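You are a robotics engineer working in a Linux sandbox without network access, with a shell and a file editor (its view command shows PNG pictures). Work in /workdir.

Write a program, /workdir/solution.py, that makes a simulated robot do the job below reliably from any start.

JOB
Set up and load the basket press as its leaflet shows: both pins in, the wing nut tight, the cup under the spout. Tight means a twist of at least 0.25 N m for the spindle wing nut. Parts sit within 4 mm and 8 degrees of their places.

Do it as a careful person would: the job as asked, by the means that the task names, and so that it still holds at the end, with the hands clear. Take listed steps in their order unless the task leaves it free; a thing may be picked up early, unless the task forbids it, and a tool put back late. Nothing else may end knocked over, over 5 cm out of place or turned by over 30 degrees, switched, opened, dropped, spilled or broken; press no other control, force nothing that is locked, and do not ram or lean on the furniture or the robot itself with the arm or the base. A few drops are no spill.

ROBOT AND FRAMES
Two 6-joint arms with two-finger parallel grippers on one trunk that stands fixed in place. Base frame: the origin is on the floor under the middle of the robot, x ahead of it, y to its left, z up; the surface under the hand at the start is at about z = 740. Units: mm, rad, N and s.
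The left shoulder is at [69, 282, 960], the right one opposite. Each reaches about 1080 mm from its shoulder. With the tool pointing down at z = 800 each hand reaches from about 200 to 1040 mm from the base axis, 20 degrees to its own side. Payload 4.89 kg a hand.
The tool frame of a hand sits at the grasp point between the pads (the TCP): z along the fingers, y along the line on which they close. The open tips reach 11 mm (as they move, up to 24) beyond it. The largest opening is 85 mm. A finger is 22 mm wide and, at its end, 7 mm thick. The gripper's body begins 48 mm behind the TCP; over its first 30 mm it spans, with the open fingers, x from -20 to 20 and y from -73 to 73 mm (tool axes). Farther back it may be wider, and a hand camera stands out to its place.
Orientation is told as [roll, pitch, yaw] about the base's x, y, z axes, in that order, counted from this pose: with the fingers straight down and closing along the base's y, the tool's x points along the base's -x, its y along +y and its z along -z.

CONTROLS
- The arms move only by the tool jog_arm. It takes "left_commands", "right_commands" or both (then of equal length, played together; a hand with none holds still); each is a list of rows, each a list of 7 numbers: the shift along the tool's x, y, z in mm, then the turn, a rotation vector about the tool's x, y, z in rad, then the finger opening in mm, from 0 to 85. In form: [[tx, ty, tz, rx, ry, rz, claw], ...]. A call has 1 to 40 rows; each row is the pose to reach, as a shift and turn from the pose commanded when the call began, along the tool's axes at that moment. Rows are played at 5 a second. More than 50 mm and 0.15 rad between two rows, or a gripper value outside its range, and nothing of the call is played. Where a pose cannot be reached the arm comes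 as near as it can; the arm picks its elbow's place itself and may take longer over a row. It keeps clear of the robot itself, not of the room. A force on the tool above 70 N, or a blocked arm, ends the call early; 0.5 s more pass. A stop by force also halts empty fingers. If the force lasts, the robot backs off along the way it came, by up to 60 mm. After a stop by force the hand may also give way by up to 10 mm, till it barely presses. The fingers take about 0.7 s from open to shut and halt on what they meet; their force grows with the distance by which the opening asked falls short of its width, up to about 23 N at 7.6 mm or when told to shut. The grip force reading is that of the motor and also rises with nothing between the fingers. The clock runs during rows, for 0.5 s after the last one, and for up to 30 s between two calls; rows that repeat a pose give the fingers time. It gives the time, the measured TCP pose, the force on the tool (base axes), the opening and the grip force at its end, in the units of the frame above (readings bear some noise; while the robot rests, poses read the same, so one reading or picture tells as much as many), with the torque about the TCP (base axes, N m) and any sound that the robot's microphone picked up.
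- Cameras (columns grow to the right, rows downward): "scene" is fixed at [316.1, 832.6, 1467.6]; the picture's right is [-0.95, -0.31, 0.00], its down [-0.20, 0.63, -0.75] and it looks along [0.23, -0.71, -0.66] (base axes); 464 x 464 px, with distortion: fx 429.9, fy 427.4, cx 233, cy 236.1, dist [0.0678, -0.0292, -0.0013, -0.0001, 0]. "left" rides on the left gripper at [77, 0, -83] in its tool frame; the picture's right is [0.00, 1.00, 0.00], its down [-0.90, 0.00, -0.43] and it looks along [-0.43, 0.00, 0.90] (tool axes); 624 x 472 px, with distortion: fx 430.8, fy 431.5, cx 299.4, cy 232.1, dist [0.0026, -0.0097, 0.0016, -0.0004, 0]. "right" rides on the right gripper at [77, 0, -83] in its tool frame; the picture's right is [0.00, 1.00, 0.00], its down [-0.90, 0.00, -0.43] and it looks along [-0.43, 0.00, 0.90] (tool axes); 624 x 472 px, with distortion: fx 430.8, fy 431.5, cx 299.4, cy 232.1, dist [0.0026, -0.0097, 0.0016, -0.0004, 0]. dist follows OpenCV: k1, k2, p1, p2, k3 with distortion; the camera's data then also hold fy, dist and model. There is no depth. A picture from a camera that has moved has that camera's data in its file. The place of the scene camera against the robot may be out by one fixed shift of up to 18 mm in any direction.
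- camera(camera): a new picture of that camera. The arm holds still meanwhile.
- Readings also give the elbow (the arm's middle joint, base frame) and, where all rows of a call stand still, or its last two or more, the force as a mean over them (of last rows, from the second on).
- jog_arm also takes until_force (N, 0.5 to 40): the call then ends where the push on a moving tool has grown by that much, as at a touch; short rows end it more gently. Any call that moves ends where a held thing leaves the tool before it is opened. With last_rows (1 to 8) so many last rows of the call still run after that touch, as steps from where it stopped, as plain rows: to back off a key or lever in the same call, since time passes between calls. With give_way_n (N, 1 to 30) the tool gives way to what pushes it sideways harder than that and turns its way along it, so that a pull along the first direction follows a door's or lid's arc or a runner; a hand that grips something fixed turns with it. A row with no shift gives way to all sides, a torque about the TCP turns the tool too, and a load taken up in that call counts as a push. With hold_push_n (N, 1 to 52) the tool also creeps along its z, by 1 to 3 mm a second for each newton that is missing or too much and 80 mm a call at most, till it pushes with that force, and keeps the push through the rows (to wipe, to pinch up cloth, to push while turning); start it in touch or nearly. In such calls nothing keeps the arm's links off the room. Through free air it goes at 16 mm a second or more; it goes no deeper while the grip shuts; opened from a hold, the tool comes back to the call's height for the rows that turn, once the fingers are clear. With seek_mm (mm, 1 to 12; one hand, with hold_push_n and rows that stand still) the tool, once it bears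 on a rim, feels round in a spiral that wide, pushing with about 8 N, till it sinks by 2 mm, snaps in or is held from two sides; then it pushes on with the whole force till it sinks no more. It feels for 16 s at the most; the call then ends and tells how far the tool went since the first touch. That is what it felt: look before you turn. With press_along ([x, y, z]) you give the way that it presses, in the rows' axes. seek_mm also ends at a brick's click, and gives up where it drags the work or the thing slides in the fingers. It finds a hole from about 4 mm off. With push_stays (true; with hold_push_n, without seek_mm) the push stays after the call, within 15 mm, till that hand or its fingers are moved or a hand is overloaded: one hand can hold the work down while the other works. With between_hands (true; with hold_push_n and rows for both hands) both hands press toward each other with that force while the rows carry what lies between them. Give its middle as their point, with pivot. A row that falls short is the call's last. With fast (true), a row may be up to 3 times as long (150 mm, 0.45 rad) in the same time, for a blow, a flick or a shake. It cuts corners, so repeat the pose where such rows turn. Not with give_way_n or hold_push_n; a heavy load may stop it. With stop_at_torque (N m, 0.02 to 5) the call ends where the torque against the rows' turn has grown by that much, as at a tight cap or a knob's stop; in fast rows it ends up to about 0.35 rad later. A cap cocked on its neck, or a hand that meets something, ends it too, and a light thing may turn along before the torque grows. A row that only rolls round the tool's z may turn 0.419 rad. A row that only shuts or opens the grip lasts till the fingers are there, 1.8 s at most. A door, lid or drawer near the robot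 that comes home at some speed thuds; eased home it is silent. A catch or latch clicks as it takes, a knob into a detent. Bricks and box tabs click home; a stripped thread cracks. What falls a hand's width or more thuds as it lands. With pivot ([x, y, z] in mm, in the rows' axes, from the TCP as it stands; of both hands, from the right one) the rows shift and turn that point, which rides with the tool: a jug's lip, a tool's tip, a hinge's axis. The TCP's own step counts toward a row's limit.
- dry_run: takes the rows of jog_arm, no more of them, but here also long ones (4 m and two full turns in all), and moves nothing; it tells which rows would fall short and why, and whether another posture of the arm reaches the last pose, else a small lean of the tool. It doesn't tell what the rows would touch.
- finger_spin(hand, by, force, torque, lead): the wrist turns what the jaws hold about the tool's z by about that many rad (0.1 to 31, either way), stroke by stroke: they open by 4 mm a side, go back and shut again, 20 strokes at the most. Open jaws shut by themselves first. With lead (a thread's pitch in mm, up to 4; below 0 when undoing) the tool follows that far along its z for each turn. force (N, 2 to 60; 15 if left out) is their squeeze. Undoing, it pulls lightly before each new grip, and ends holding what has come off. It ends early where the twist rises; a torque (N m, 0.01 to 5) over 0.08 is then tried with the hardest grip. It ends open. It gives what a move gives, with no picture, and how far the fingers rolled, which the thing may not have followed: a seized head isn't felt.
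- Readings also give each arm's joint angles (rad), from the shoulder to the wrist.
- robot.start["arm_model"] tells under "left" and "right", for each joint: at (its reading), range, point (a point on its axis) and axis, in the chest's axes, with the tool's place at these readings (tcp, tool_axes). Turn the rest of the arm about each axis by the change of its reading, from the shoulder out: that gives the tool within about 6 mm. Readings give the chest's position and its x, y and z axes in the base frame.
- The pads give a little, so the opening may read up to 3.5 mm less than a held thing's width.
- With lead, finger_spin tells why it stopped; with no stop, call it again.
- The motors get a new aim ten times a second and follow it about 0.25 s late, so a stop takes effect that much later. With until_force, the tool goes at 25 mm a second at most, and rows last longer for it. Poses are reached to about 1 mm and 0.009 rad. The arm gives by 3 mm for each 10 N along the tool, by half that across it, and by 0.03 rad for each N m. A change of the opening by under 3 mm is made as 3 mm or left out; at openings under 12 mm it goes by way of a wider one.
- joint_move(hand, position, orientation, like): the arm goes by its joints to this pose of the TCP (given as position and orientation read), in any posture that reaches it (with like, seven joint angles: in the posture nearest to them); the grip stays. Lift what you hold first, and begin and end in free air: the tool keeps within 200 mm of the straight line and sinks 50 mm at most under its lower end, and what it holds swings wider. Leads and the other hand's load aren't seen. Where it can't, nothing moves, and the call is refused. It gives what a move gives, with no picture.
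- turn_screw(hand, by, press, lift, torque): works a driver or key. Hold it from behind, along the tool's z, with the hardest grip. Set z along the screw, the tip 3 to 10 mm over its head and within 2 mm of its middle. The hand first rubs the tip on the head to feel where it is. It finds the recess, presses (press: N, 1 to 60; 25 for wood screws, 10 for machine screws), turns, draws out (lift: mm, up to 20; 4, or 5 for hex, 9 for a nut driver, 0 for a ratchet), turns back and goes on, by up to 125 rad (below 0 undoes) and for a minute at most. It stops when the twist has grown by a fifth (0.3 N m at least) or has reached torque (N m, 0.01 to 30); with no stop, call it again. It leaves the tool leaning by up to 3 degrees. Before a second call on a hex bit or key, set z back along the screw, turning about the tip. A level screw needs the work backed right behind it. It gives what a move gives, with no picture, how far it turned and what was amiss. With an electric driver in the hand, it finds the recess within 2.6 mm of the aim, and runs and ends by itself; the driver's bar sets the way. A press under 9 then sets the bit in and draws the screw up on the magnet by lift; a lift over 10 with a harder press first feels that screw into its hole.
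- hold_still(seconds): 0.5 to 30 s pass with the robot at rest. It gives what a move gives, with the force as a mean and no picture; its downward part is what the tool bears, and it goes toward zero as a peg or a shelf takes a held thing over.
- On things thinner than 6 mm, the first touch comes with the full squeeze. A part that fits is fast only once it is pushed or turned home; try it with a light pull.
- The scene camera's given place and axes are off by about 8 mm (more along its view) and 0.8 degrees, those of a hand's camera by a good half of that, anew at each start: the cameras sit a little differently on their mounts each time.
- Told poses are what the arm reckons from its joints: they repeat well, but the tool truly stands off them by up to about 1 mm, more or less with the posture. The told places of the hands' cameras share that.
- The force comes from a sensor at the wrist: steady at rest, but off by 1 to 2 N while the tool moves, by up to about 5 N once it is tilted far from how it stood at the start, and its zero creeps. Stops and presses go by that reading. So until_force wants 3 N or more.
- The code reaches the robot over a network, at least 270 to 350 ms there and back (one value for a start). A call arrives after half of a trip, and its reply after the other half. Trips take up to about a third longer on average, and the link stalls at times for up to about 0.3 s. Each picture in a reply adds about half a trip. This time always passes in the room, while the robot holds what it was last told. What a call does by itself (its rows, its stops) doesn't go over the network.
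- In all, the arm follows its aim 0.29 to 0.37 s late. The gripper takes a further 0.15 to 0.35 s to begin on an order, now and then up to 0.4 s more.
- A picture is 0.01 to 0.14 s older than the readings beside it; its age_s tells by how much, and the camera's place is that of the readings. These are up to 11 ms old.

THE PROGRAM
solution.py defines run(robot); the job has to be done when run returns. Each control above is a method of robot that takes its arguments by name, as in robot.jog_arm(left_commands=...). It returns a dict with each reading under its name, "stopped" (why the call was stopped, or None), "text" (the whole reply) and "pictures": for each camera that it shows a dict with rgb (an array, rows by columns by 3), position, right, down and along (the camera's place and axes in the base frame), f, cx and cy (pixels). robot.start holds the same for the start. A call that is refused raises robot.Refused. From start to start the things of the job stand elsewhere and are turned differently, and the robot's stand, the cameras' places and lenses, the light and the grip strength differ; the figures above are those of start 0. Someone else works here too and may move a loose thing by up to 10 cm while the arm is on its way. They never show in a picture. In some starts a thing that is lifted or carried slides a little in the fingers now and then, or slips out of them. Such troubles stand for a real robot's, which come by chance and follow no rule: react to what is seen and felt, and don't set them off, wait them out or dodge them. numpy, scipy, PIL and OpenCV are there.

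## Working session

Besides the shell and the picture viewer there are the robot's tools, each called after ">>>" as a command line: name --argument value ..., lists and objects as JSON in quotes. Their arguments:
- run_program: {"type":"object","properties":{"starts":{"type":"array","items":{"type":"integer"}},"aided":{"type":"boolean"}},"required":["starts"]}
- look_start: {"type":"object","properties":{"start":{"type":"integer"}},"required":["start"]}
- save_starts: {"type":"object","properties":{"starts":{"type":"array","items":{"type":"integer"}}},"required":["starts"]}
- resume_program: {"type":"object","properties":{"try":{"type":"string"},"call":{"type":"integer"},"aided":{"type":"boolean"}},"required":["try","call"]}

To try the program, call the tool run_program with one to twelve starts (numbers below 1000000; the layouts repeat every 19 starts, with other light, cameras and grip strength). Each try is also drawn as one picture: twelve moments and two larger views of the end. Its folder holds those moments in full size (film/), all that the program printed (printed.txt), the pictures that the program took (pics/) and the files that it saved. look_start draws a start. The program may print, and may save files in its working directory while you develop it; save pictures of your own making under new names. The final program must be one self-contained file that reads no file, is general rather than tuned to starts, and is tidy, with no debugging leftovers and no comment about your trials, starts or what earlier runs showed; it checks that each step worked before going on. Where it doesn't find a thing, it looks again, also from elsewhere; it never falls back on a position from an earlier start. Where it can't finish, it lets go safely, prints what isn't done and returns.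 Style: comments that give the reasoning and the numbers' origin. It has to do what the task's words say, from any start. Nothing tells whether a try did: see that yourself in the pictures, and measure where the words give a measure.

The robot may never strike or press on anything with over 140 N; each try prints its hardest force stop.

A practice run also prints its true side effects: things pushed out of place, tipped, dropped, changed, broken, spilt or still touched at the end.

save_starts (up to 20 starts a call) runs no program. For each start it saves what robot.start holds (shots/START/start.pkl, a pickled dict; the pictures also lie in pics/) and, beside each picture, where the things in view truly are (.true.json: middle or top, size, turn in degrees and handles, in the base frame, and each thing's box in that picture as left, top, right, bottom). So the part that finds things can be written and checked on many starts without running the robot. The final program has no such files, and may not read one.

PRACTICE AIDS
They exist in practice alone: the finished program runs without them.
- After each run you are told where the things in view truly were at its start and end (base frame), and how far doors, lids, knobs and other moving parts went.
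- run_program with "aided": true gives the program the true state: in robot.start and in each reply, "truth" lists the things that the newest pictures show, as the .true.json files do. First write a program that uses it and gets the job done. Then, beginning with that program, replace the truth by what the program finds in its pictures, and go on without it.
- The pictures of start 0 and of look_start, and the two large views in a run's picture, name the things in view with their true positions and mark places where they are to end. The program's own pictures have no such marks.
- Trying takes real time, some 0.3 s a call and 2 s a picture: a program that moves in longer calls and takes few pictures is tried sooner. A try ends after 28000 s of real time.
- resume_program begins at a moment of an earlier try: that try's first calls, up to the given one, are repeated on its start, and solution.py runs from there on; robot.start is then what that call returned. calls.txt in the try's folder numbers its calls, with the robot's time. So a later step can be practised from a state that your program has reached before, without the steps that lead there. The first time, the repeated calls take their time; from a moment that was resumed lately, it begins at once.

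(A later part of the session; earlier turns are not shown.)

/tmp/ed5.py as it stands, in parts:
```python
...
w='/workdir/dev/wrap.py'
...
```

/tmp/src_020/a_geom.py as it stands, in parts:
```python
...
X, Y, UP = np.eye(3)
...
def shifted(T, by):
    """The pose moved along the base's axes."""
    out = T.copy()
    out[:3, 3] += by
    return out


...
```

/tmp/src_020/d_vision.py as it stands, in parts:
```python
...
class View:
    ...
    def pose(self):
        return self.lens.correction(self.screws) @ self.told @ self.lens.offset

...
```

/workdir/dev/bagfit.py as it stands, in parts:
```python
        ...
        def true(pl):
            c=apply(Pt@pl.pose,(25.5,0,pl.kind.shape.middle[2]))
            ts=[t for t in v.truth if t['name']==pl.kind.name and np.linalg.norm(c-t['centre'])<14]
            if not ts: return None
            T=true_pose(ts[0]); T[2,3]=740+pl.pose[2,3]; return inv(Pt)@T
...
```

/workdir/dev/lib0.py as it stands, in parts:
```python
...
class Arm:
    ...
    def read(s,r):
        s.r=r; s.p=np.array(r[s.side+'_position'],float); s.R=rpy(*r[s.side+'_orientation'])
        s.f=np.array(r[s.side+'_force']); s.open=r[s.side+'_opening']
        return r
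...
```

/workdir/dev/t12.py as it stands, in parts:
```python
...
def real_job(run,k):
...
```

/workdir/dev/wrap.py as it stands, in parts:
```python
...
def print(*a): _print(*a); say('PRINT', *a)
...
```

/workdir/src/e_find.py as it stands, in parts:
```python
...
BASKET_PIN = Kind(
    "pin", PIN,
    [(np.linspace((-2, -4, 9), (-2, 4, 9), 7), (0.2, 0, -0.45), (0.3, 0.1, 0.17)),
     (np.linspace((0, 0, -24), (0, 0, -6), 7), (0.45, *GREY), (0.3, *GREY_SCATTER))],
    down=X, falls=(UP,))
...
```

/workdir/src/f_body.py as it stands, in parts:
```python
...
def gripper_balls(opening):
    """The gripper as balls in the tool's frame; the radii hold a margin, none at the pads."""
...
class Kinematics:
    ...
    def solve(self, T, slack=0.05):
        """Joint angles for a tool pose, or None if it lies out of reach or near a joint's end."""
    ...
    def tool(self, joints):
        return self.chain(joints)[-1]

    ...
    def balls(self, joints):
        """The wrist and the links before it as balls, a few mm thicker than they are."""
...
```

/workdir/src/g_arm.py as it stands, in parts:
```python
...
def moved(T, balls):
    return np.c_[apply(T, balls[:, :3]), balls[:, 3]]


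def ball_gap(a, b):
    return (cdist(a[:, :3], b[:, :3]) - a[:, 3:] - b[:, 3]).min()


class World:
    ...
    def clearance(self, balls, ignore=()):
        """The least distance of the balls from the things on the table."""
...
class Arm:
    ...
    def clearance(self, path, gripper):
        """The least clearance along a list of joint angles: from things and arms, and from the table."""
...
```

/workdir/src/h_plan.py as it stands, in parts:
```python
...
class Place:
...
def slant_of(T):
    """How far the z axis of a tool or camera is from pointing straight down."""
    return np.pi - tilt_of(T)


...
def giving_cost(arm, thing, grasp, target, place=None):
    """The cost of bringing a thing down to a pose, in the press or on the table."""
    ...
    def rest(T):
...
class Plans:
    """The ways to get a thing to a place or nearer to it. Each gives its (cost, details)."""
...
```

```bash
cd /workdir; python - <<'EOF'
import json,glob
for f in glob.glob('shots/14/pics/*scene*.true.json'):
    for t in json.load(open(f)):
        if 'leaflet' in t['name']: print(t)
EOF
grep survey runs/026_start109/trace.txt | cut -c1-300
cat > /tmp/x2.py <<'EOF'
_s=open("/workdir/dev/t12.py").read(); exec(_s)
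def parts_of(arm,T,opening,ignore):
    world, joints = arm.world, arm.kinematics.solve(T, slack=0.12)
    if joints is None: return 'IK',arm.kinematics.solve(T, slack=0.0)
    hand = moved(T, gripper_balls(round(opening))); wrist, links = arm.kinematics.balls(joints); bulky = hand[hand[:, 3] > 8]
    return joints, round(ball_gap(bulky, links) - 10,1), round(world.clearance(hand,ignore),1), round(world.clearance(np.vstack([wrist,links]),ignore),1)
for run in ('026_start107','026_start109'):
    job=real_job(run,2); w=job.world; pl=job.places[2]; th=[t for t in w.things if t.kind is BASKET_PIN][0]
    print(run,w.press.pose[:3,3])
    P=Plans(job.arms,th,pl,[])
    for c,arm,g in P.givings:
        cs=[giving_cost(arm,th,g,T,pl) for T in P.targets]; k=int(np.argmin(cs)); T=P.targets[k]
        print(arm.side,f'{c:.2f}',np.degrees(slant_of(BASKET_PIN.rest@g.tool)).round(),g.tool[:3,3],'n ok',np.isfinite(cs).sum(),[parts_of(arm,shifted(T@g.tool,h*UP),g.release,[th]) for h in (0,90)])
EOF
python /tmp/x2.py
```

```text
[51 154s] survey [(([931., 109., 873.]), 0), (([ 598., -522., 873.]), -168), (([1039., 787., 872.]), -90)] (70.2s)
026_start107 [735.31 110.67 740.24]
right 2.51 27.0 [-21.52   0.    16.07] n ok 1 [(array([0.14, 1.05, 0.84, 1.25, 0.6 , 0.84]), np.float64(81.0), np.float64(2.5), 40.0), (array([0.14, 0.98, 0.73, 1.08, 0.6 , 0.84]), np.float64(82.8), 40.0, 40.0)]
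right 2.55 34.0 [-21.15   0.    17.79] n ok 3 [(array([0.16, 1.  , 0.89, 1.4 , 0.69, 0.97]), np.float64(78.3), np.float64(2.8), 40.0), (array([0.16, 0.93, 0.78, 1.23, 0.69, 0.97]), np.float64(79.9), 40.0, 40.0)]
right 2.59 20.0 [-21.49   0.    14.33] n ok 1 [(array([0.13, 1.11, 0.75, 1.05, 0.52, 0.68]), np.float64(84.1), np.float64(2.3), np.float64(28.2)), (array([0.13, 1.04, 0.65, 0.88, 0.52, 0.68]), np.float64(84.8), 40.0, 40.0)]
right 2.94 45.0 [-19.76   0.    20.16] n ok 3 [(array([0.19, 0.94, 0.94, 1.57, 0.84, 1.12]), np.float64(74.1), np.float64(3.6), 40.0), (array([0.19, 0.88, 0.82, 1.39, 0.84, 1.12]), np.float64(75.4), 40.0, 40.0)]
left 4.45 54.0 [-17.93   0.    21.47] n ok 4 [(array([ 0.54,  0.95,  0.88,  1.63,  2.17, -1.22]), np.float64(8.1), np.float64(3.3), 40.0), (array([ 0.54,  0.9 ,  0.74,  1.44,  2.17, -1.22]), np.float64(13.0), 40.0, 40.0)]
right 4.48 54.0 [-17.93   0.    21.47] n ok 5 [(array([0.23, 0.91, 0.96, 1.66, 0.97, 1.21]), np.float64(70.3), np.float64(3.2), 40.0), (array([0.23, 0.85, 0.83, 1.48, 0.97, 1.21]), np.float64(71.5), 40.0, 40.0)]
right 7.16 54.0 [-17.93   0.    21.47] n ok 5 [(array([ 0.23,  0.91,  0.96,  1.66,  0.97, -1.93]), np.float64(70.3), np.float64(3.2), 40.0), (array([ 0.23,  0.85,  0.83,  1.48,  0.97, -1.93]), np.float64(71.5), 40.0, 40.0)]
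left 7.18 54.0 [-17.93   0.    21.47] n ok 4 [(array([0.54, 0.95, 0.88, 1.63, 2.17, 1.92]), np.float64(26.4), np.float64(3.3), 40.0), (array([0.54, 0.9 , 0.74, 1.44, 2.17, 1.92]), np.float64(29.0), 40.0, 40.0)]
right 8.37 45.0 [-19.76   0.    20.16] n ok 3 [(array([ 0.19,  0.94,  0.94,  1.57,  0.84, -2.02]), np.float64(74.1), np.float64(3.6), 40.0), (array([ 0.19,  0.88,  0.82,  1.39,  0.84, -2.02]), np.float64(75.4), 40.0, 40.0)]
left 8.51 45.0 [-19.76   0.    20.16] n ok 1 [(array([0.58, 1.02, 0.8 , 1.51, 2.31, 2.01]), np.float64(15.2), np.float64(3.6), 40.0), (array([0.58, 0.97, 0.66, 1.33, 2.31, 2.01]), np.float64(20.2), 40.0, 40.0)]
right 11.20 34.0 [-21.15   0.    17.79] n ok 4 [(array([ 0.29,  0.78,  1.76,  3.45,  1.17, -0.29]), np.float64(71.2), np.float64(2.8), np.float64(4.5)), (array([ 0.29,  0.61,  1.74,  3.27,  1.17, -0.29]), np.float64(71.2), 40.0, np.float64(11.7))]
right 13.58 27.0 [-21.52   0.    16.07] n ok 2 [(array([ 0.14,  1.05,  0.84,  1.25,  0.6 , -2.3 ]), np.float64(81.0), np.float64(2.5), 40.0), (array([ 0.14,  0.98,  0.73,  1.08,  0.6 , -2.3 ]), np.float64(82.8), 40.0, 40.0)]
right 16.02 20.0 [-21.49   0.    14.33] n ok 2 [(array([ 0.13,  1.11,  0.75,  1.05,  0.52, -2.46]), np.float64(84.1), np.float64(2.3), np.float64(28.2)), (array([ 0.13,  1.04,  0.65,  0.88,  0.52, -2.46]), np.float64(84.8), 40.0, 40.0)]
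026_start109 [685.36 110.27 740.12]
right 3.02 45.0 [-19.76   0.    20.16] n ok 6 [(array([0.22, 0.65, 1.72, 2.81, 0.89, 2.21]), np.float64(78.0), np.float64(3.4), np.float64(9.5)), (array([0.22, 0.51, 1.66, 2.62, 0.89, 2.21]), np.float64(76.4), 40.0, 40.0)]
right 3.08 34.0 [-21.15   0.    17.79] n ok 4 [(array([0.17, 0.88, 1.13, 1.53, 0.68, 0.98]), np.float64(77.6), np.float64(2.1), 40.0), (array([0.17, 0.79, 1.04, 1.36, 0.68, 0.98]), np.float64(78.7), 40.0, 40.0)]
right 3.26 27.0 [-21.52   0.    16.07] n ok 2 [(array([0.19, 1.12, 0.66, 0.94, 0.75, 0.59]), np.float64(81.1), np.float64(1.4), 40.0), (array([0.19, 1.07, 0.51, 0.75, 0.75, 0.59]), np.float64(81.1), 40.0, 40.0)]
left 3.38 45.0 [-19.76   0.    20.16] n ok 1 [(array([ 0.59,  1.04,  0.7 ,  1.24,  2.2 , -0.81]), np.float64(5.1), np.float64(2.9), 40.0), (array([ 0.59,  1.02,  0.52,  1.03,  2.2 , -0.81]), np.float64(5.1), 40.0, 40.0)]
right 3.47 20.0 [-21.49   0.    14.33] n ok 1 [(array([0.17, 1.21, 0.52, 0.73, 0.69, 0.45]), np.float64(82.1), np.float64(1.4), np.float64(38.7)), (array([0.17, 1.18, 0.35, 0.53, 0.69, 0.45]), np.float64(82.1), 40.0, 40.0)]
left 4.66 54.0 [-17.93   0.    21.47] n ok 5 [(array([ 0.59,  0.71,  1.44,  2.29,  2.18, -1.81]), np.float64(21.6), np.float64(3.0), 40.0), (array([ 0.59,  0.61,  1.36,  2.11,  2.18, -1.81]), np.float64(21.7), 40.0, 40.0)]
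right 4.72 54.0 [-17.93   0.    21.47] n ok 7 [(array([0.31, 0.61, 1.72, 2.83, 1.16, 2.51]), np.float64(71.3), np.float64(2.9), np.float64(37.2)), (array([0.31, 0.48, 1.66, 2.63, 1.16, 2.51]), np.float64(68.6), 40.0, 40.0)]
right 7.27 54.0 [-17.93   0.    21.47] n ok 7 [(array([ 0.37,  0.61,  1.76,  2.95,  1.33, -0.35]), np.float64(66.6), np.float64(3.0), 40.0), (array([ 0.37,  0.47,  1.7 ,  2.75,  1.33, -0.35]), np.float64(64.8), 40.0, 40.0)]
left 7.39 54.0 [-17.93   0.    21.47] n ok 5 [(array([0.59, 0.71, 1.44, 2.29, 2.18, 1.33]), np.float64(21.6), np.float64(3.0), 40.0), (array([0.59, 0.61, 1.36, 2.11, 2.18, 1.33]), np.float64(21.7), 40.0, 40.0)]
right 8.44 45.0 [-19.76   0.    20.16] n ok 6 [(array([ 0.22,  0.65,  1.72,  2.81,  0.89, -0.93]), np.float64(78.0), np.float64(3.4), np.float64(9.5)), (array([ 0.22,  0.51,  1.66,  2.62,  0.89, -0.93]), np.float64(76.4), 40.0, 40.0)]
left 8.62 45.0 [-19.76   0.    20.16] n ok 2 [(array([0.62, 0.91, 1.  , 1.57, 2.3 , 2.05]), np.float64(14.4), np.float64(3.4), 40.0), (array([0.62, 0.85, 0.88, 1.39, 2.3 , 2.05]), np.float64(19.1), 40.0, 40.0)]
right 11.73 34.0 [-21.15   0.    17.79] n ok 5 [(array([ 0.42,  0.73,  1.89,  3.59,  1.49, -0.06]), np.float64(61.7), np.float64(2.1), np.float64(39.7)), (array([ 0.42,  0.55,  1.88,  3.4 ,  1.49, -0.06]), np.float64(61.7), 40.0, 40.0)]
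right 13.65 27.0 [-21.52   0.    16.07] n ok 3 [(array([ 0.42,  0.8 ,  1.89,  3.79,  1.48, -0.05]), np.float64(59.9), np.float64(2.0), 40.0), (array([ 0.42,  0.61,  1.9 ,  3.6 ,  1.48, -0.05]), np.float64(62.0), 40.0, np.float64(36.8))]
right 16.17 20.0 [-21.49   0.    14.33] n ok 2 [(array([ 0.42,  0.87,  1.88,  3.97,  1.47, -0.04]), np.float64(56.0), np.float64(1.6), 40.0), (array([ 0.42,  0.67,  1.91,  3.8 ,  1.47, -0.04]), np.float64(59.9), 40.0, np.float64(35.3))]
right 20.30 10.0 [-20.76   0.    11.97] n ok 1 [(array([ 0.42,  0.99,  1.83,  4.21,  1.46, -0.02]), np.float64(48.5), np.float64(1.0), np.float64(2.3)), (array([ 0.42,  0.79,  1.88,  4.06,  1.46, -0.02]), np.float64(53.7), 40.0, np.float64(38.6))]Traceback (most recent call last):
  File "<stdin>", line 4, in <module>
TypeError: string indices must be integers, not 'str'
```

```bash
cd /workdir; cat src/d_vision.py
```

```text
# --------------------------------------------------------------------------------------
# Seeing: a shape's pose is fitted to the edges in pictures.
# --------------------------------------------------------------------------------------
EDGE_FLOOR = 4.0  # grey levels per pixel: a weaker slope is grain or a soft shadow
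HUE_WEIGHTS = (50, 0, 150)  # turn a tint into about as many grey levels


def tint(colour):
    """Brightness, redness and blueness as logarithms, so that light and cast only add to them."""
    red, green, blue = np.moveaxis(np.log(np.maximum(colour, 0) + 8.0), -1, 0)
    return np.stack([(red + green + blue) / 3, red - green, blue - green], -1)


class Lens:
    """What a hand's told poses are off by, and how its camera sees the table.

    offset: how the camera truly sits on its mount. zeros: what each joint's reading is off by.
    """

    def __init__(self):
        self.offset, self.zeros, self.wood = np.eye(4), np.zeros(6), np.zeros(3)

    def correction(self, screws):
        """From told to true poses, in a posture whose joints move the hand by these screws."""
        twist = screws @ self.zeros
        return pose(twist[:3], twist[3:])


class View:
    """A picture, its camera, and the robot's own parts that stand in it."""

    def __init__(self, picture, lens, screws, blockers=()):
        self.lens, self.screws, self.blockers = lens, screws, list(blockers)
        self.image = cv2.GaussianBlur(np.asarray(picture["rgb"], np.float32), (0, 0), 0.7)
        self.size = np.array(self.image.shape[1::-1])
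        self.focal = np.array([picture["f"], picture.get("fy", picture["f"])], float)
        self.centre = np.array([picture["cx"], picture["cy"]], float)
        self.bend = np.array(picture.get("dist", np.zeros(5)), float)
        u, _, vt = np.linalg.svd(np.array([picture[axis] for axis in ("right", "down", "along")], float).T)
        self.told = np.eye(4)
        self.told[:3, :3], self.told[:3, 3] = u @ vt, picture["position"]

    @property
    def pose(self):
        return self.lens.correction(self.screws) @ self.told @ self.lens.offset

    @property
    def eye(self):
        return self.pose[:3, 3]

    def coarser(self, times):
        """This view with pixels that are so many times as wide."""
        view = copy.copy(self)
        view.image = cv2.resize(self.image, None, fx=1 / times, fy=1 / times, interpolation=cv2.INTER_AREA)
        view.size = np.array(view.image.shape[1::-1])
        view.focal, view.centre = self.focal / times, (self.centre + 0.5) / times - 0.5
        return view

    def project(self, points):
        local = apply(inv(self.pose), points)
        depth = np.maximum(local[..., 2], 1e-3)
        x, y = local[..., 0] / depth, local[..., 1] / depth
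        r2 = np.minimum(x * x + y * y, 1.5)  # the lens model folds back far outside the picture
        k1, k2, p1, p2, k3 = self.bend
        radial = 1 + r2 * (k1 + r2 * (k2 + r2 * k3))
        inside = r2 < 1.5
        bent = np.stack([x * radial + inside * (2 * p1 * x * y + p2 * (r2 + 2 * x * x)),
                         y * radial + inside * (p1 * (r2 + 2 * y * y) + 2 * p2 * x * y)], -1)
        return bent * self.focal + self.centre

    def frames(self, pixels, border=3):
        return ((pixels > border) & (pixels < self.size - 1 - border)).all(-1)

    def shows(self, points, others=()):
        """Which points lie in the picture and behind none of the (shape, pose) pairs."""
        shown = self.frames(self.project(points))
        for shape, T in self.blockers + list(others):
            if shown.any():
                back = inv(T)
                shown[shown] = ~shape.hides(apply(back, points[shown]), apply(back, self.eye))
        return shown

    def open_pixels(self, others=()):
        """A mask of the picture without its border, the fingers and the given (shape, pose) pairs."""
        mask = np.pad(np.ones(self.size[::-1] - 2, np.uint8), 1)
        for shape, T in self.blockers + list(others):
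            for solid in shape.solids:
                corners = apply(T, solid.corners[::len(solid.corners) // 150 + 1])
                rods = np.linspace(corners[:, None], corners[None], 5).reshape(-1, 3)
                ahead = rods[apply(inv(self.pose), rods)[:, 2] > 10]
                if len(ahead):
                    pixels = np.clip(self.project(ahead), -2e4, 2e4).astype(np.int32)
                    cv2.fillConvexPoly(mask, cv2.convexHull(pixels), 0)
        return cv2.erode(mask, np.ones((7, 7), np.uint8))

    def tints(self, points):
        """The tints at rows of points, against the table's."""
        return tint(self.sample(self.project(points))) - self.lens.wood

    def sample(self, pixels):
        return cv2.remap(self.image, pixels.astype(np.float32), None, cv2.INTER_CUBIC,
                         borderMode=cv2.BORDER_REPLICATE)


class Edges:
    """A shape's edge points in one view, with the picture's slope across each of them."""
    STEP = 0.5  # pixels

    def __init__(self, view, shape, T, reach, others=()):
        index = shape.seen_from(apply(inv(T), view.eye))
        index = index[::len(index) // 900 + 1]
        points = apply(T, shape.points[index])
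        pixels = view.project(points)
        along = view.project(points + shape.along[index] @ T[:3, :3].T) - pixels
        camera = view.pose
        local = apply(inv(camera), points)
        scale = view.focal[0] / np.maximum(local[:, 2], 1)
        # An edge that points at the camera says nothing.
        keep = view.shows(points, others) & (np.linalg.norm(along, axis=1) > 0.2 * scale)
        self.points, self.count = points[keep], int(keep.sum())
        pixels, along, local = pixels[keep], unit(along[keep]), local[keep]
        across = along[:, ::-1] * (1, -1)
        # How many pixels the edge moves across itself for 1 mm along each base axis.
        lean = -(across * local[:, :2]).sum(1) / local[:, 2]
        self.pull = np.c_[across, lean] @ camera[:3, :3].T * scale[keep, None]
        self.offsets = np.arange(-reach, reach + self.STEP / 2, self.STEP)
        self.slope = np.zeros((self.count, len(self.offsets)))
        if self.count:
            spots = np.arange(-reach - self.STEP, reach + 1.5 * self.STEP, self.STEP)
            line = pixels[:, None] + across[:, None] * spots[:, None]
            colours = sum(view.sample(line + k * along[:, None]) for k in (-1, 0, 1)) / 3
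            if shape.by_hue:
                colours = tint(colours) * HUE_WEIGHTS
            self.slope = np.linalg.norm(colours[:, 2:] - colours[:, :-2], axis=2)
        self.peaks = np.zeros(self.slope.shape, bool)
        middle = self.slope[:, 1:-1]
        self.peaks[:, 1:-1] = (middle >= self.slope[:, :-2]) & (middle > self.slope[:, 2:]) & (middle > EDGE_FLOOR)
        self.strength = self.peaks * self.slope ** 2 / (self.slope ** 2 + (2.5 * EDGE_FLOOR) ** 2)

    def jacobian(self, frame):
        """Pixels across each edge per shift and turn of the shape along the axes of a frame."""
        return np.hstack([self.pull @ frame[:3, :3],
                          np.cross(self.points - frame[:3, 3], self.pull) @ frame[:3, :3]])

    def nearest(self, width):
        """Offset (pixels) and strength of the likeliest edge at each point."""
        best = (self.strength * np.exp(-0.5 * (self.offsets / width) ** 2)).argmax(1)
        k, rows = np.clip(best, 1, len(self.offsets) - 2), np.arange(self.count)
        a, b, c = (self.slope[rows, k + i] for i in (-1, 0, 1))
        fine = np.clip(0.5 * (a - c) / np.minimum(a - 2 * b + c, -1e-6), -1, 1)
        return self.offsets[k] + fine * self.STEP, self.strength[rows, best]


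def nudged(T, frame, twist):
    """The pose shifted and turned along the axes of a frame."""
    return frame @ pose(twist[:3], twist[3:]) @ inv(frame) @ T


def robust_solve(jacobian, offsets, weights, width, spread, drift=0.0):
    """Least squares that ignores offsets far over width; spread and drift are the prior."""
    step = np.zeros(jacobian.shape[1])
    for _ in range(6):
        # Neighbouring points share their errors, so each counts a quarter.
        w = 0.25 * weights / (1 + ((offsets - jacobian @ step) / width) ** 2) ** 2
        step = np.linalg.solve(jacobian.T @ (jacobian * w[:, None]) + np.diag(spread ** -2.0),
                               jacobian.T @ (w * offsets) - drift / spread ** 2)
    return step


def coarse_search(edges, frame, spread):
    """The twist within about two spreads that lays most of the shape on edges."""
    jacobian = np.vstack([e.jacobian(frame) for e in edges])
    strength = np.vstack([e.strength for e in edges])
    thin = len(jacobian) // 400 + 1
    jacobian, strength = jacobian[::thin], strength[::thin]
    rng, rows = np.random.default_rng(0), np.arange(len(jacobian))
    tries = np.zeros((1, 6))
    for scatter, blur in ((1.0, 2.5), (0.4, 2.0), (0.2, 1.3), (0.08, 0.9)):
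        soft = ndimage.gaussian_filter1d(strength, blur / Edges.STEP, axis=1, mode="constant")
        soft = np.minimum(soft * 2.5 * blur / Edges.STEP, 1)
        soft[:, [0, -1]] = 0
        tries = np.vstack([tries, tries[rng.integers(len(tries), size=2000)]
                           + rng.normal(size=(2000, 6)) * spread * scatter])
        cells = np.rint((tries @ jacobian.T - edges[0].offsets[0]) / Edges.STEP).astype(int)
        scores = soft[rows, np.clip(cells, 0, soft.shape[1] - 1)].mean(1)
        tries = tries[np.argsort(0.002 * ((tries / spread) ** 2).sum(1) - scores)[:25]]
    return tries[0]


def fit(shape, guess, views, spread, others=(), axes=None):
    """The shape's pose near a guess, and the share of its edges that the pictures bear out.

    spread: how far off the guess may be (3 x mm, 3 x rad) along the axes of the pose
    `axes`, or else along the base's axes through the shape's middle.
    """
    spread = np.array(spread, float)
    frame = pose(apply(guess, shape.middle)) if axes is None else axes
    if shape.by_hue:  # hue is grainy and cloth is lumpy: a pixel need not be finer than 0.9 mm
        views = [view.coarser(max(1.0, 0.9 * view.focal[0] / np.linalg.norm(view.eye - frame[:3, 3]))) for view in views]
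    edges = [Edges(view, shape, guess, 1, others) for view in views]
    views = [view for view, e in zip(views, edges) if e.count >= 12]
    if not views:
        return guess, 0.0
    swing = np.concatenate([np.linalg.norm(e.jacobian(frame) * spread, axis=1) for e in edges if e.count])
    reach = float(np.clip(np.ceil(2.5 * np.percentile(swing, 80)), 4, 45))
    twist = coarse_search([Edges(view, shape, guess, reach, others) for view in views], frame, spread)
    for reach in (4, 3, 2.5, 2.5):
        edges = [Edges(view, shape, nudged(guess, frame, twist), reach, others) for view in views]
        offsets, weights = np.hstack([e.nearest(reach / 2) for e in edges])
        twist = twist + robust_solve(np.vstack([e.jacobian(frame) for e in edges]), offsets, weights,
                                     reach / 2.5, spread, twist)
    support = (weights * np.exp(-0.5 * offsets ** 2)).sum() / max(len(offsets), 12)
    return nudged(guess, frame, twist), float(support)


def calibrate(press, views, doubts):
    """Fit the press's pose and each hand's errors together; returns the pose and its support.

    Each view is first matched on its own, as far as doubt mm away. That finds the right edges
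    even while the camera is still far off.
    """
    lenses = list(dict.fromkeys(view.lens for view in views))
    # The press stands level on the table. A camera is off by some 5 mm and half a degree, and
    # a joint by the 1.5 mrad that make a millimetre at the tool.
    spread = np.array([50, 50, 0.3, 1e-5, 1e-5, 1] + ([5, 5, 8] + [0.01] * 3 + [0.0015] * 6) * len(lenses))
    for doubt in doubts:
        frame, blocks, found = pose(apply(press, PRESS.middle)), [], []
        for view in views:
            seen = fit(PRESS, press, [view], [doubt] * 3 + [doubt / 600] * 3)[0] if doubt else press
            edges, slip = Edges(view, PRESS, seen, 2.5), inv(frame) @ seen @ inv(press) @ frame
            block = np.zeros((edges.count, len(spread)))
            block[:, :6] = edges.jacobian(frame)
            column = 6 + 12 * lenses.index(view.lens)
            block[:, column:column + 12] = -np.c_[edges.jacobian(view.pose), edges.jacobian(np.eye(4)) @ view.screws]
            offsets, weights = edges.nearest(1.25)
            blocks.append(block)
            found.append((offsets + block[:, :6] @ twist_of(slip), weights * np.exp(-0.5 * offsets ** 2)))
        offsets, weights = np.hstack(found)
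        drift = np.concatenate([(0, 0, press[2, 3] - TABLE, 0, 0, 0)]
                               + [np.r_[twist_of(lens.offset), lens.zeros] for lens in lenses])
        step = robust_solve(np.vstack(blocks), offsets, weights, 1.5 + 1.5 * doubt, spread, drift)
        press = nudged(press, frame, step[:6])
        for lens, change in zip(lenses, step[6:].reshape(-1, 12)):
            lens.offset, lens.zeros = lens.offset @ pose(change[:3], change[3:6]), lens.zeros + change[6:]
    return press, float(weights.sum() / max(len(weights), 12))
```

```bash
cd /workdir; cat src/e_find.py
```

```text
# --------------------------------------------------------------------------------------
# Finding: the pictures are laid out as maps of level planes, and each kind's outline is
# slid and turned over the maps of the heights at which its edges lie.
# --------------------------------------------------------------------------------------
class Rest:
    """A shape as it lies on the table with one of its directions down, and its edges from above."""

    def __init__(self, shape, down, period, cell):
        self.period = period if abs(down[2]) == 1 else 2 * np.pi
        self.pose = shape.grounded(pose(turn=unit(np.cross(UP, down) + 1e-9 * X) * np.arccos(-down[2])))
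        seen = shape.seen_from(apply(inv(self.pose), 3000 * UP))
        points, along = apply(self.pose, shape.points[seen]), shape.along[seen] @ self.pose[:3, :3].T
        points[:, 2] = np.round(points[:, 2] / (3 * cell)) * 3 * cell
        share = (points[:, 2] == points[:, 2:]).mean(1)
        keep = (np.abs(along[:, 2]) < 0.5) & (share > 0.1)  # level edges, at the main heights
        self.points, self.headings = points[keep], np.arctan2(along[keep, 1], along[keep, 0])


class Kind:
    """A sort of thing: its shape, its colours, and how often it repeats in a turn (0: it is round).

    patches: points on it, with the tint that they show against the table's and its scatter.
    falls: the other directions of its frame that may point down after a fall.
    bar: the least quality of a find. True ones have 0.4 to 0.75, look-alikes up to 0.4.
    """

    def __init__(self, name, shape, patches, repeats=1, down=-UP, falls=(), cell=2.0, bar=0.39):
        self.name, self.shape, self.patches = name, shape, patches
        self.repeats, self.cell, self.bar = repeats, cell, bar
        self.rests = [Rest(shape, unit(way), repeats and 2 * np.pi / repeats, cell) for way in (down, *falls)]
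        self.rest = self.rests[0].pose

    def upright(self, T):
        return tilt_of(T @ inv(self.rest)) < 0.25

    def likeness(self, poses, views, masks):
        """From 0 to 1 for each pose: how well the colours there suit this kind."""
        poses, patches, result = np.array(poses), self.patches, 1.0
        if not self.upright(poses[0]):  # only points within the body still show its colour
            patches = [(patches[0][0] - 5 * UP, *patches[0][1:])]
        for spots, middle, scatter in patches:
            points = np.einsum("nij,kj->nki", poses[:, :3, :3], spots) + poses[:, None, :3, 3]
            total, count = 0.03, 0.1  # what no view shows is in doubt
            for view, mask in zip(views, masks):
                seen = cv2.remap(mask, view.project(points).astype(np.float32), None, cv2.INTER_NEAREST)
                misfit = (((view.tints(points) - middle) / scatter) ** 2).sum(2)
                total, count = total + (seen / (1 + misfit / 12) ** 2).mean(1), count + seen.mean(1)
            result = result * total / count
        return result ** (1 / len(patches))


def ring(radius, z, sweep=np.pi, y=0.0, count=10):
    return np.c_[arc(radius, -sweep, sweep, (0, y), count), np.full(count, z)]


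def half_kind(name, lug_top, lug_tint):
    lugs = np.vstack([ring(5.8, lug_top, y=y) for y in (-POST_Y, POST_Y)])
    # With its hollow side down, a half leans on its lugs.
    return Kind(name, basket_half(lug_top), [(lugs, lug_tint, (0.2, 0.06, 0.06))],
                falls=(UP, X, (-1, 0, -0.2)), cell=3.0, bar=0.3)


# The tints are medians over hand pictures in many lights. Glossy things scatter widely.
GREY, GREY_SCATTER = (-0.18, 0.13), (0.05, 0.05)
BLACK_HALF = half_kind("black-hooped half", BLACK_LUG_TOP, (-0.35, -0.11, 0.11))
SILVER_HALF = half_kind("silver-hooped half", SILVER_LUG_TOP, (0.55, -0.2, 0.17))
HALVES = (BLACK_HALF, SILVER_HALF)
MASH_BAG = Kind(
    "mash bag", BAG,
    [(ring(radius, BAG_HEIGHT, 1.1), (-0.3, 0.2, 0.27), (0.2, 0.07, 0.04)) for radius in (20, 36)],
    falls=(X, -X), cell=3.0, bar=0.15)
HALF_MOON = Kind(
    "half-moon board", BOARD, [(ring(30, BOARD_HEIGHT, 1.3), (0.45, -0.12, 0), (0.17, 0.06, 0.08))],
    falls=(X, -X), cell=3.0)
PRESS_BLOCK = Kind(
    "press block", BLOCK,
    [(np.linspace((-28, 0, 26), (28, 0, 26), 9), (-0.1, -0.05, 0.07), (0.4, 0.09, 0.06))]
    + [(np.linspace((-30, y, 0), (30, y, 0), 9), (-0.2, 0, 0), (0.4, 0.06, 0.06)) for y in (-30, 30)],
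    repeats=2, falls=(Y, X))
THRUST_PLATE = Kind(
    "thrust plate", PLATE, [(ring(27, 8), (0.1, 0.38, 0.11), (0.35, 0.22, 0.05))], repeats=0, falls=(UP,))
WING_NUT = Kind(
    "wing nut", NUT, [(ring(11, 22), (-0.3, *GREY), (0.35, *GREY_SCATTER))],
    repeats=2, falls=(UP, Y, (0.33, 1, 0), (-0.33, 1, 0)))  # on its side it rocks from wing to wing
MUST_CUP = Kind(
    "cup", CUP, [(ring(12, 32), (0.2, *GREY), (0.3, *GREY_SCATTER))], repeats=0, falls=(UP, (1, 0, -0.068)))
BASKET_PIN = Kind(
    "pin", PIN,
    [(np.linspace((-2, -4, 9), (-2, 4, 9), 7), (0.2, 0, -0.45), (0.3, 0.1, 0.17)),
     (np.linspace((0, 0, -24), (0, 0, -6), 7), (0.45, *GREY), (0.3, *GREY_SCATTER))],
    down=X, falls=(UP,))
PIN_HOLDER = Kind("pin block", PIN_BLOCK, [(ring(12, 22), (0.42, -0.1, -0.03), (0.17, 0.06, 0.08))], repeats=2)
THE_PRESS = Kind("press", PRESS, [(ring(40, FLOOR), (0.1, 0.4, 0.11), (0.4, 0.3, 0.08))], cell=5.0)
EASEL_REST = pose((-96.5, 0, 0), (np.pi / 2, 0, 0))


def shows_brass(T, views):
    """Whether a pin's head at T is yellow: its blueness is -0.6 or less. A bare lug has its outline, but is grey."""
    return any(np.percentile(view.tints(apply(T, ring(5, 4)[None]))[..., 2], 25) < -0.4 for view in views)


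def best_turns(maps, points, values, cell, period):
    """Slide and turn points over the maps of their heights; per cell, the best sum and its yaw.

    values(yaw) gives the vector that each point is multiplied with.
    """
    radius = np.linalg.norm(points[:, :2], axis=1).max()
    half, turns = int(radius / cell) + 2, int(period * radius / (2 * cell)) + 1
    maps = {z: cv2.copyMakeBorder(field, *[half] * 4, cv2.BORDER_CONSTANT) for z, field in maps.items()}
    best, best_yaw = -np.inf, 0.0
    for yaw in np.arange(turns) * period / turns:
        cells, weights, score = np.rint(turned(points[:, :2], yaw) / cell).astype(int) + half, values(yaw), 0
        for z, field in maps.items():
            pattern, here = np.zeros((2 * half + 1, 2 * half + 1, *field.shape[2:]), np.float32), points[:, 2] == z
            np.add.at(pattern, tuple(cells[here].T), weights[here])
            score = score + cv2.matchTemplate(field, pattern, cv2.TM_CCORR) / len(points)
        best, best_yaw = np.maximum(best, score), np.where(score > best, yaw, best_yaw)
    return best, best_yaw


class Chart:
    """Bird's-eye maps of the part of the table between two corners, made from several views."""

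    def __init__(self, views, low, high, table, others=()):
        self.views, self.low, self.high, self.table, self.others = views, low, high, table, others
        self.masks = [view.open_pixels(others) for view in views]
        self.layers = {}

    def grid(self, cell, height=0.0):
        x, y = np.meshgrid(*(np.arange(self.low[k], self.high[k], cell) for k in (0, 1)), indexing="ij")
        return np.dstack([x, y, np.full(x.shape, self.table + height)])

    def laid_out(self, images, cell, height):
        """Each view's image on the plane at that height, and where on it the view has sight."""
        points = self.grid(cell, height)
        for view, image, mask in zip(self.views, images, self.masks):
            pixels = view.project(points).astype(np.float32)
            blur = 0.35 * cell * view.focal[0] / max(view.eye[2] - points[0, 0, 2], 100)
            yield (cv2.remap(cv2.GaussianBlur(image, (0, 0), blur), pixels, None, cv2.INTER_LINEAR),
                   cv2.erode(cv2.remap(mask, pixels, None, cv2.INTER_NEAREST), None))

    def edges(self, cell, height):
        """Per cell the edge there, as a vector at twice its angle and at most 1 long."""
        if (cell, height) not in self.layers:
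            total, count = 0, 0
            for colour, seen in self.laid_out([view.image for view in self.views], cell, height):
                x, y = (cv2.Sobel(colour, -1, *order, scale=1 / 8) for order in ((0, 1), (1, 0)))
                edge = np.dstack([(y * y - x * x).sum(2), -2 * (x * y).sum(2)])
                edge /= np.linalg.norm(edge, axis=2, keepdims=True) + (2.5 * EDGE_FLOOR) ** 2
                total, count = total + edge * seen[..., None], count + seen[..., None]
            self.layers[cell, height] = (total / np.maximum(count, 1)).astype(np.float32)
        return self.layers[cell, height]

    def matches(self, kind, rest):
        """Poses of a kind on the table that suit the edges and the colours, the likeliest first."""
        def doubled(yaw):
            return np.c_[np.cos(2 * (rest.headings + yaw)), np.sin(2 * (rest.headings + yaw))]

        maps = {z: self.edges(kind.cell, z) for z in set(rest.points[:, 2])}
        best, yaws = best_turns(maps, rest.points, doubled, kind.cell, rest.period)
        peaks = np.nonzero((best == ndimage.maximum_filter(best, 3)) & (best > 0.08))
        poses = [flat(*place, yaw) @ rest.pose for place, yaw in zip(self.grid(kind.cell)[peaks], yaws[peaks])]
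        if not poses:
            return []
        scores = best[peaks] * kind.likeness(poses, self.views, self.masks)
        return [poses[k] for k in np.argsort(-scores)[:300] if scores[k] > 0.15 * scores.max()]

    def find(self, kind, others, rests, tries=10):
        """(quality, pose) of what looks like a kind and overlaps none of the others, the best first."""
        found, spread = [], (1.5 * kind.cell, 1.5 * kind.cell, 0.01, 1e-5, 1e-5, 0.12)
        for rest in rests:
            tried = []
            for guess in self.matches(kind, rest):
                repeated = any(d < 10 and a < 0.3 for d, a in (gap(guess, T) for T in tried))
                if len(tried) < tries and not repeated and not overlaps(kind.shape, guess, others):
                    tried.append(guess)
                    T, support = fit(kind.shape, guess, self.views, spread, others)
                    found.append((support * kind.likeness([T], self.views, self.masks)[0] ** 0.5, T))
        kept = []
        for quality, T in sorted(found, key=lambda pair: -pair[0]):
            if not overlaps(kind.shape, T, others + [(kind.shape, U) for _, U in kept]):
                kept.append((quality, T))
        return kept

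    def easel(self):
        """The pose of the easel whose outline covers most white paper and least table, or None."""
        views, votes = [view.coarser(4) for view in self.views], []
        for view, mask in zip(views, self.masks):
            bright, red, blue = np.moveaxis(tint(view.image) - view.lens.wood, -1, 0)
            # Paper is 0.22 to 0.38 bluer than the wood, worn wood up to 0.15. Dark print says
            # nothing, nor does the olive shade behind the panel.
            paper, wood = np.abs(blue - red - 0.31) < 0.13, (blue - red < 0.15) & (red > -0.08)
            votes.append((paper - 2.0 * wood) * (bright > -0.4) * cv2.resize(mask, view.size, interpolation=cv2.INTER_NEAREST))
        corners = apply(EASEL_REST, [(x, z, y) for x, z in ((0, 0), (193, 0), (151, 265)) for y in (-210, 210)])

        def covered(poses, penalty=2.0):
            points, total = np.array([apply(T, corners) for T in poses]), 0
            for view, vote in zip(views, votes):
                weights = np.maximum(vote, -penalty).ravel()
                total += np.array([cv2.fillConvexPoly(np.zeros_like(vote), cv2.convexHull(pixels), 1).ravel() @ weights
                                   for pixels in np.clip(view.project(points), -2e4, 2e4).astype(np.int32)])
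            return total

        rng = np.random.default_rng(0)
        tries = rng.uniform((*self.low, self.table, 0), (*self.high, self.table, 2 * np.pi), (2000, 4))
        for scatter in (90, 70, 50, 35, 20, 12, 6):  # mm; while it is wide, a near miss costs little
            kept = tries[np.argsort(-covered([flat(*row) for row in tries], 35 / scatter))[:30]]
            tries = kept[rng.integers(30, size=600)] + rng.normal(size=(600, 4)) * scatter * (1, 1, 0, 1 / 200)
            tries[:200, 3] += rng.integers(4, size=200) * np.pi / 2
            tries[-30:] = kept
        scores = covered([flat(*row) for row in tries])
        if scores.max() < 700:  # pixels; the end of an easel at the border of one view has more
            return None
        # The outline hardly tells front from back; the edges do.
        return max((fit(EASEL, flat(*tries[scores.argmax()]) @ flat(yaw=turn) @ EASEL_REST, self.views,
                        (10, 10, 0.01, 1e-5, 1e-5, 0.05), self.others) for turn in (0, np.pi)),
                   key=lambda pair: pair[1] * covered([pair[0] @ inv(EASEL_REST)])[0])[0]

    def bare(self, parts, cell=4.0):
        """Places on the table, and the bare room round each once the given parts are gone."""
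        places, odd, plain = self.grid(cell), 0, 0
        for view, (colour, seen) in zip(self.views, self.laid_out([view.image for view in self.views], cell, 0)):
            tints = tint(colour) - view.lens.wood
            slope = np.hypot(*np.gradient(tints[..., 0]))
            strange = (np.abs(tints[..., 1:]).max(2) > 0.09) | (slope > 0.1)
            odd, plain = odd + seen * strange, plain + seen * ~strange
        free = plain > odd
        for part in parts:  # with its shadow and what it hides
            free |= np.linalg.norm((places - part.middle)[..., :2], axis=2) < part.shape.radius + 12
        return places, ndimage.distance_transform_edt(np.pad(free, 1))[1:-1, 1:-1] * cell


def overlaps(shape, T, others):
    """Whether a good part of the shape would lie in one of the (shape, pose) pairs, or the reverse."""
    def sunk(distances):
        return (distances < -1.5).mean() > 0.1 or (distances < 2).mean() > 0.5

    return any(sunk(a.distance(apply(D, b.points[::5])))
               for other, U in others
               if np.linalg.norm(apply(T, shape.middle) - apply(U, other.middle)) < shape.radius + other.radius
               for a, b, D in ((shape, other, inv(T) @ U), (other, shape, inv(U) @ T)))


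def learn_wood(views, table):
    """Note each camera's tint of the table, which fills most of what it sees."""
    spots = np.array([(x, y, table) for x in range(400, 900, 10) for y in range(-450, 450, 10)])
    for lens in {view.lens for view in views}:
        seen = [view.sample(view.project(spots)[None])[0][view.shows(spots)] for view in views if view.lens is lens]
        lens.wood = tint(np.median(np.vstack(seen), 0))
```

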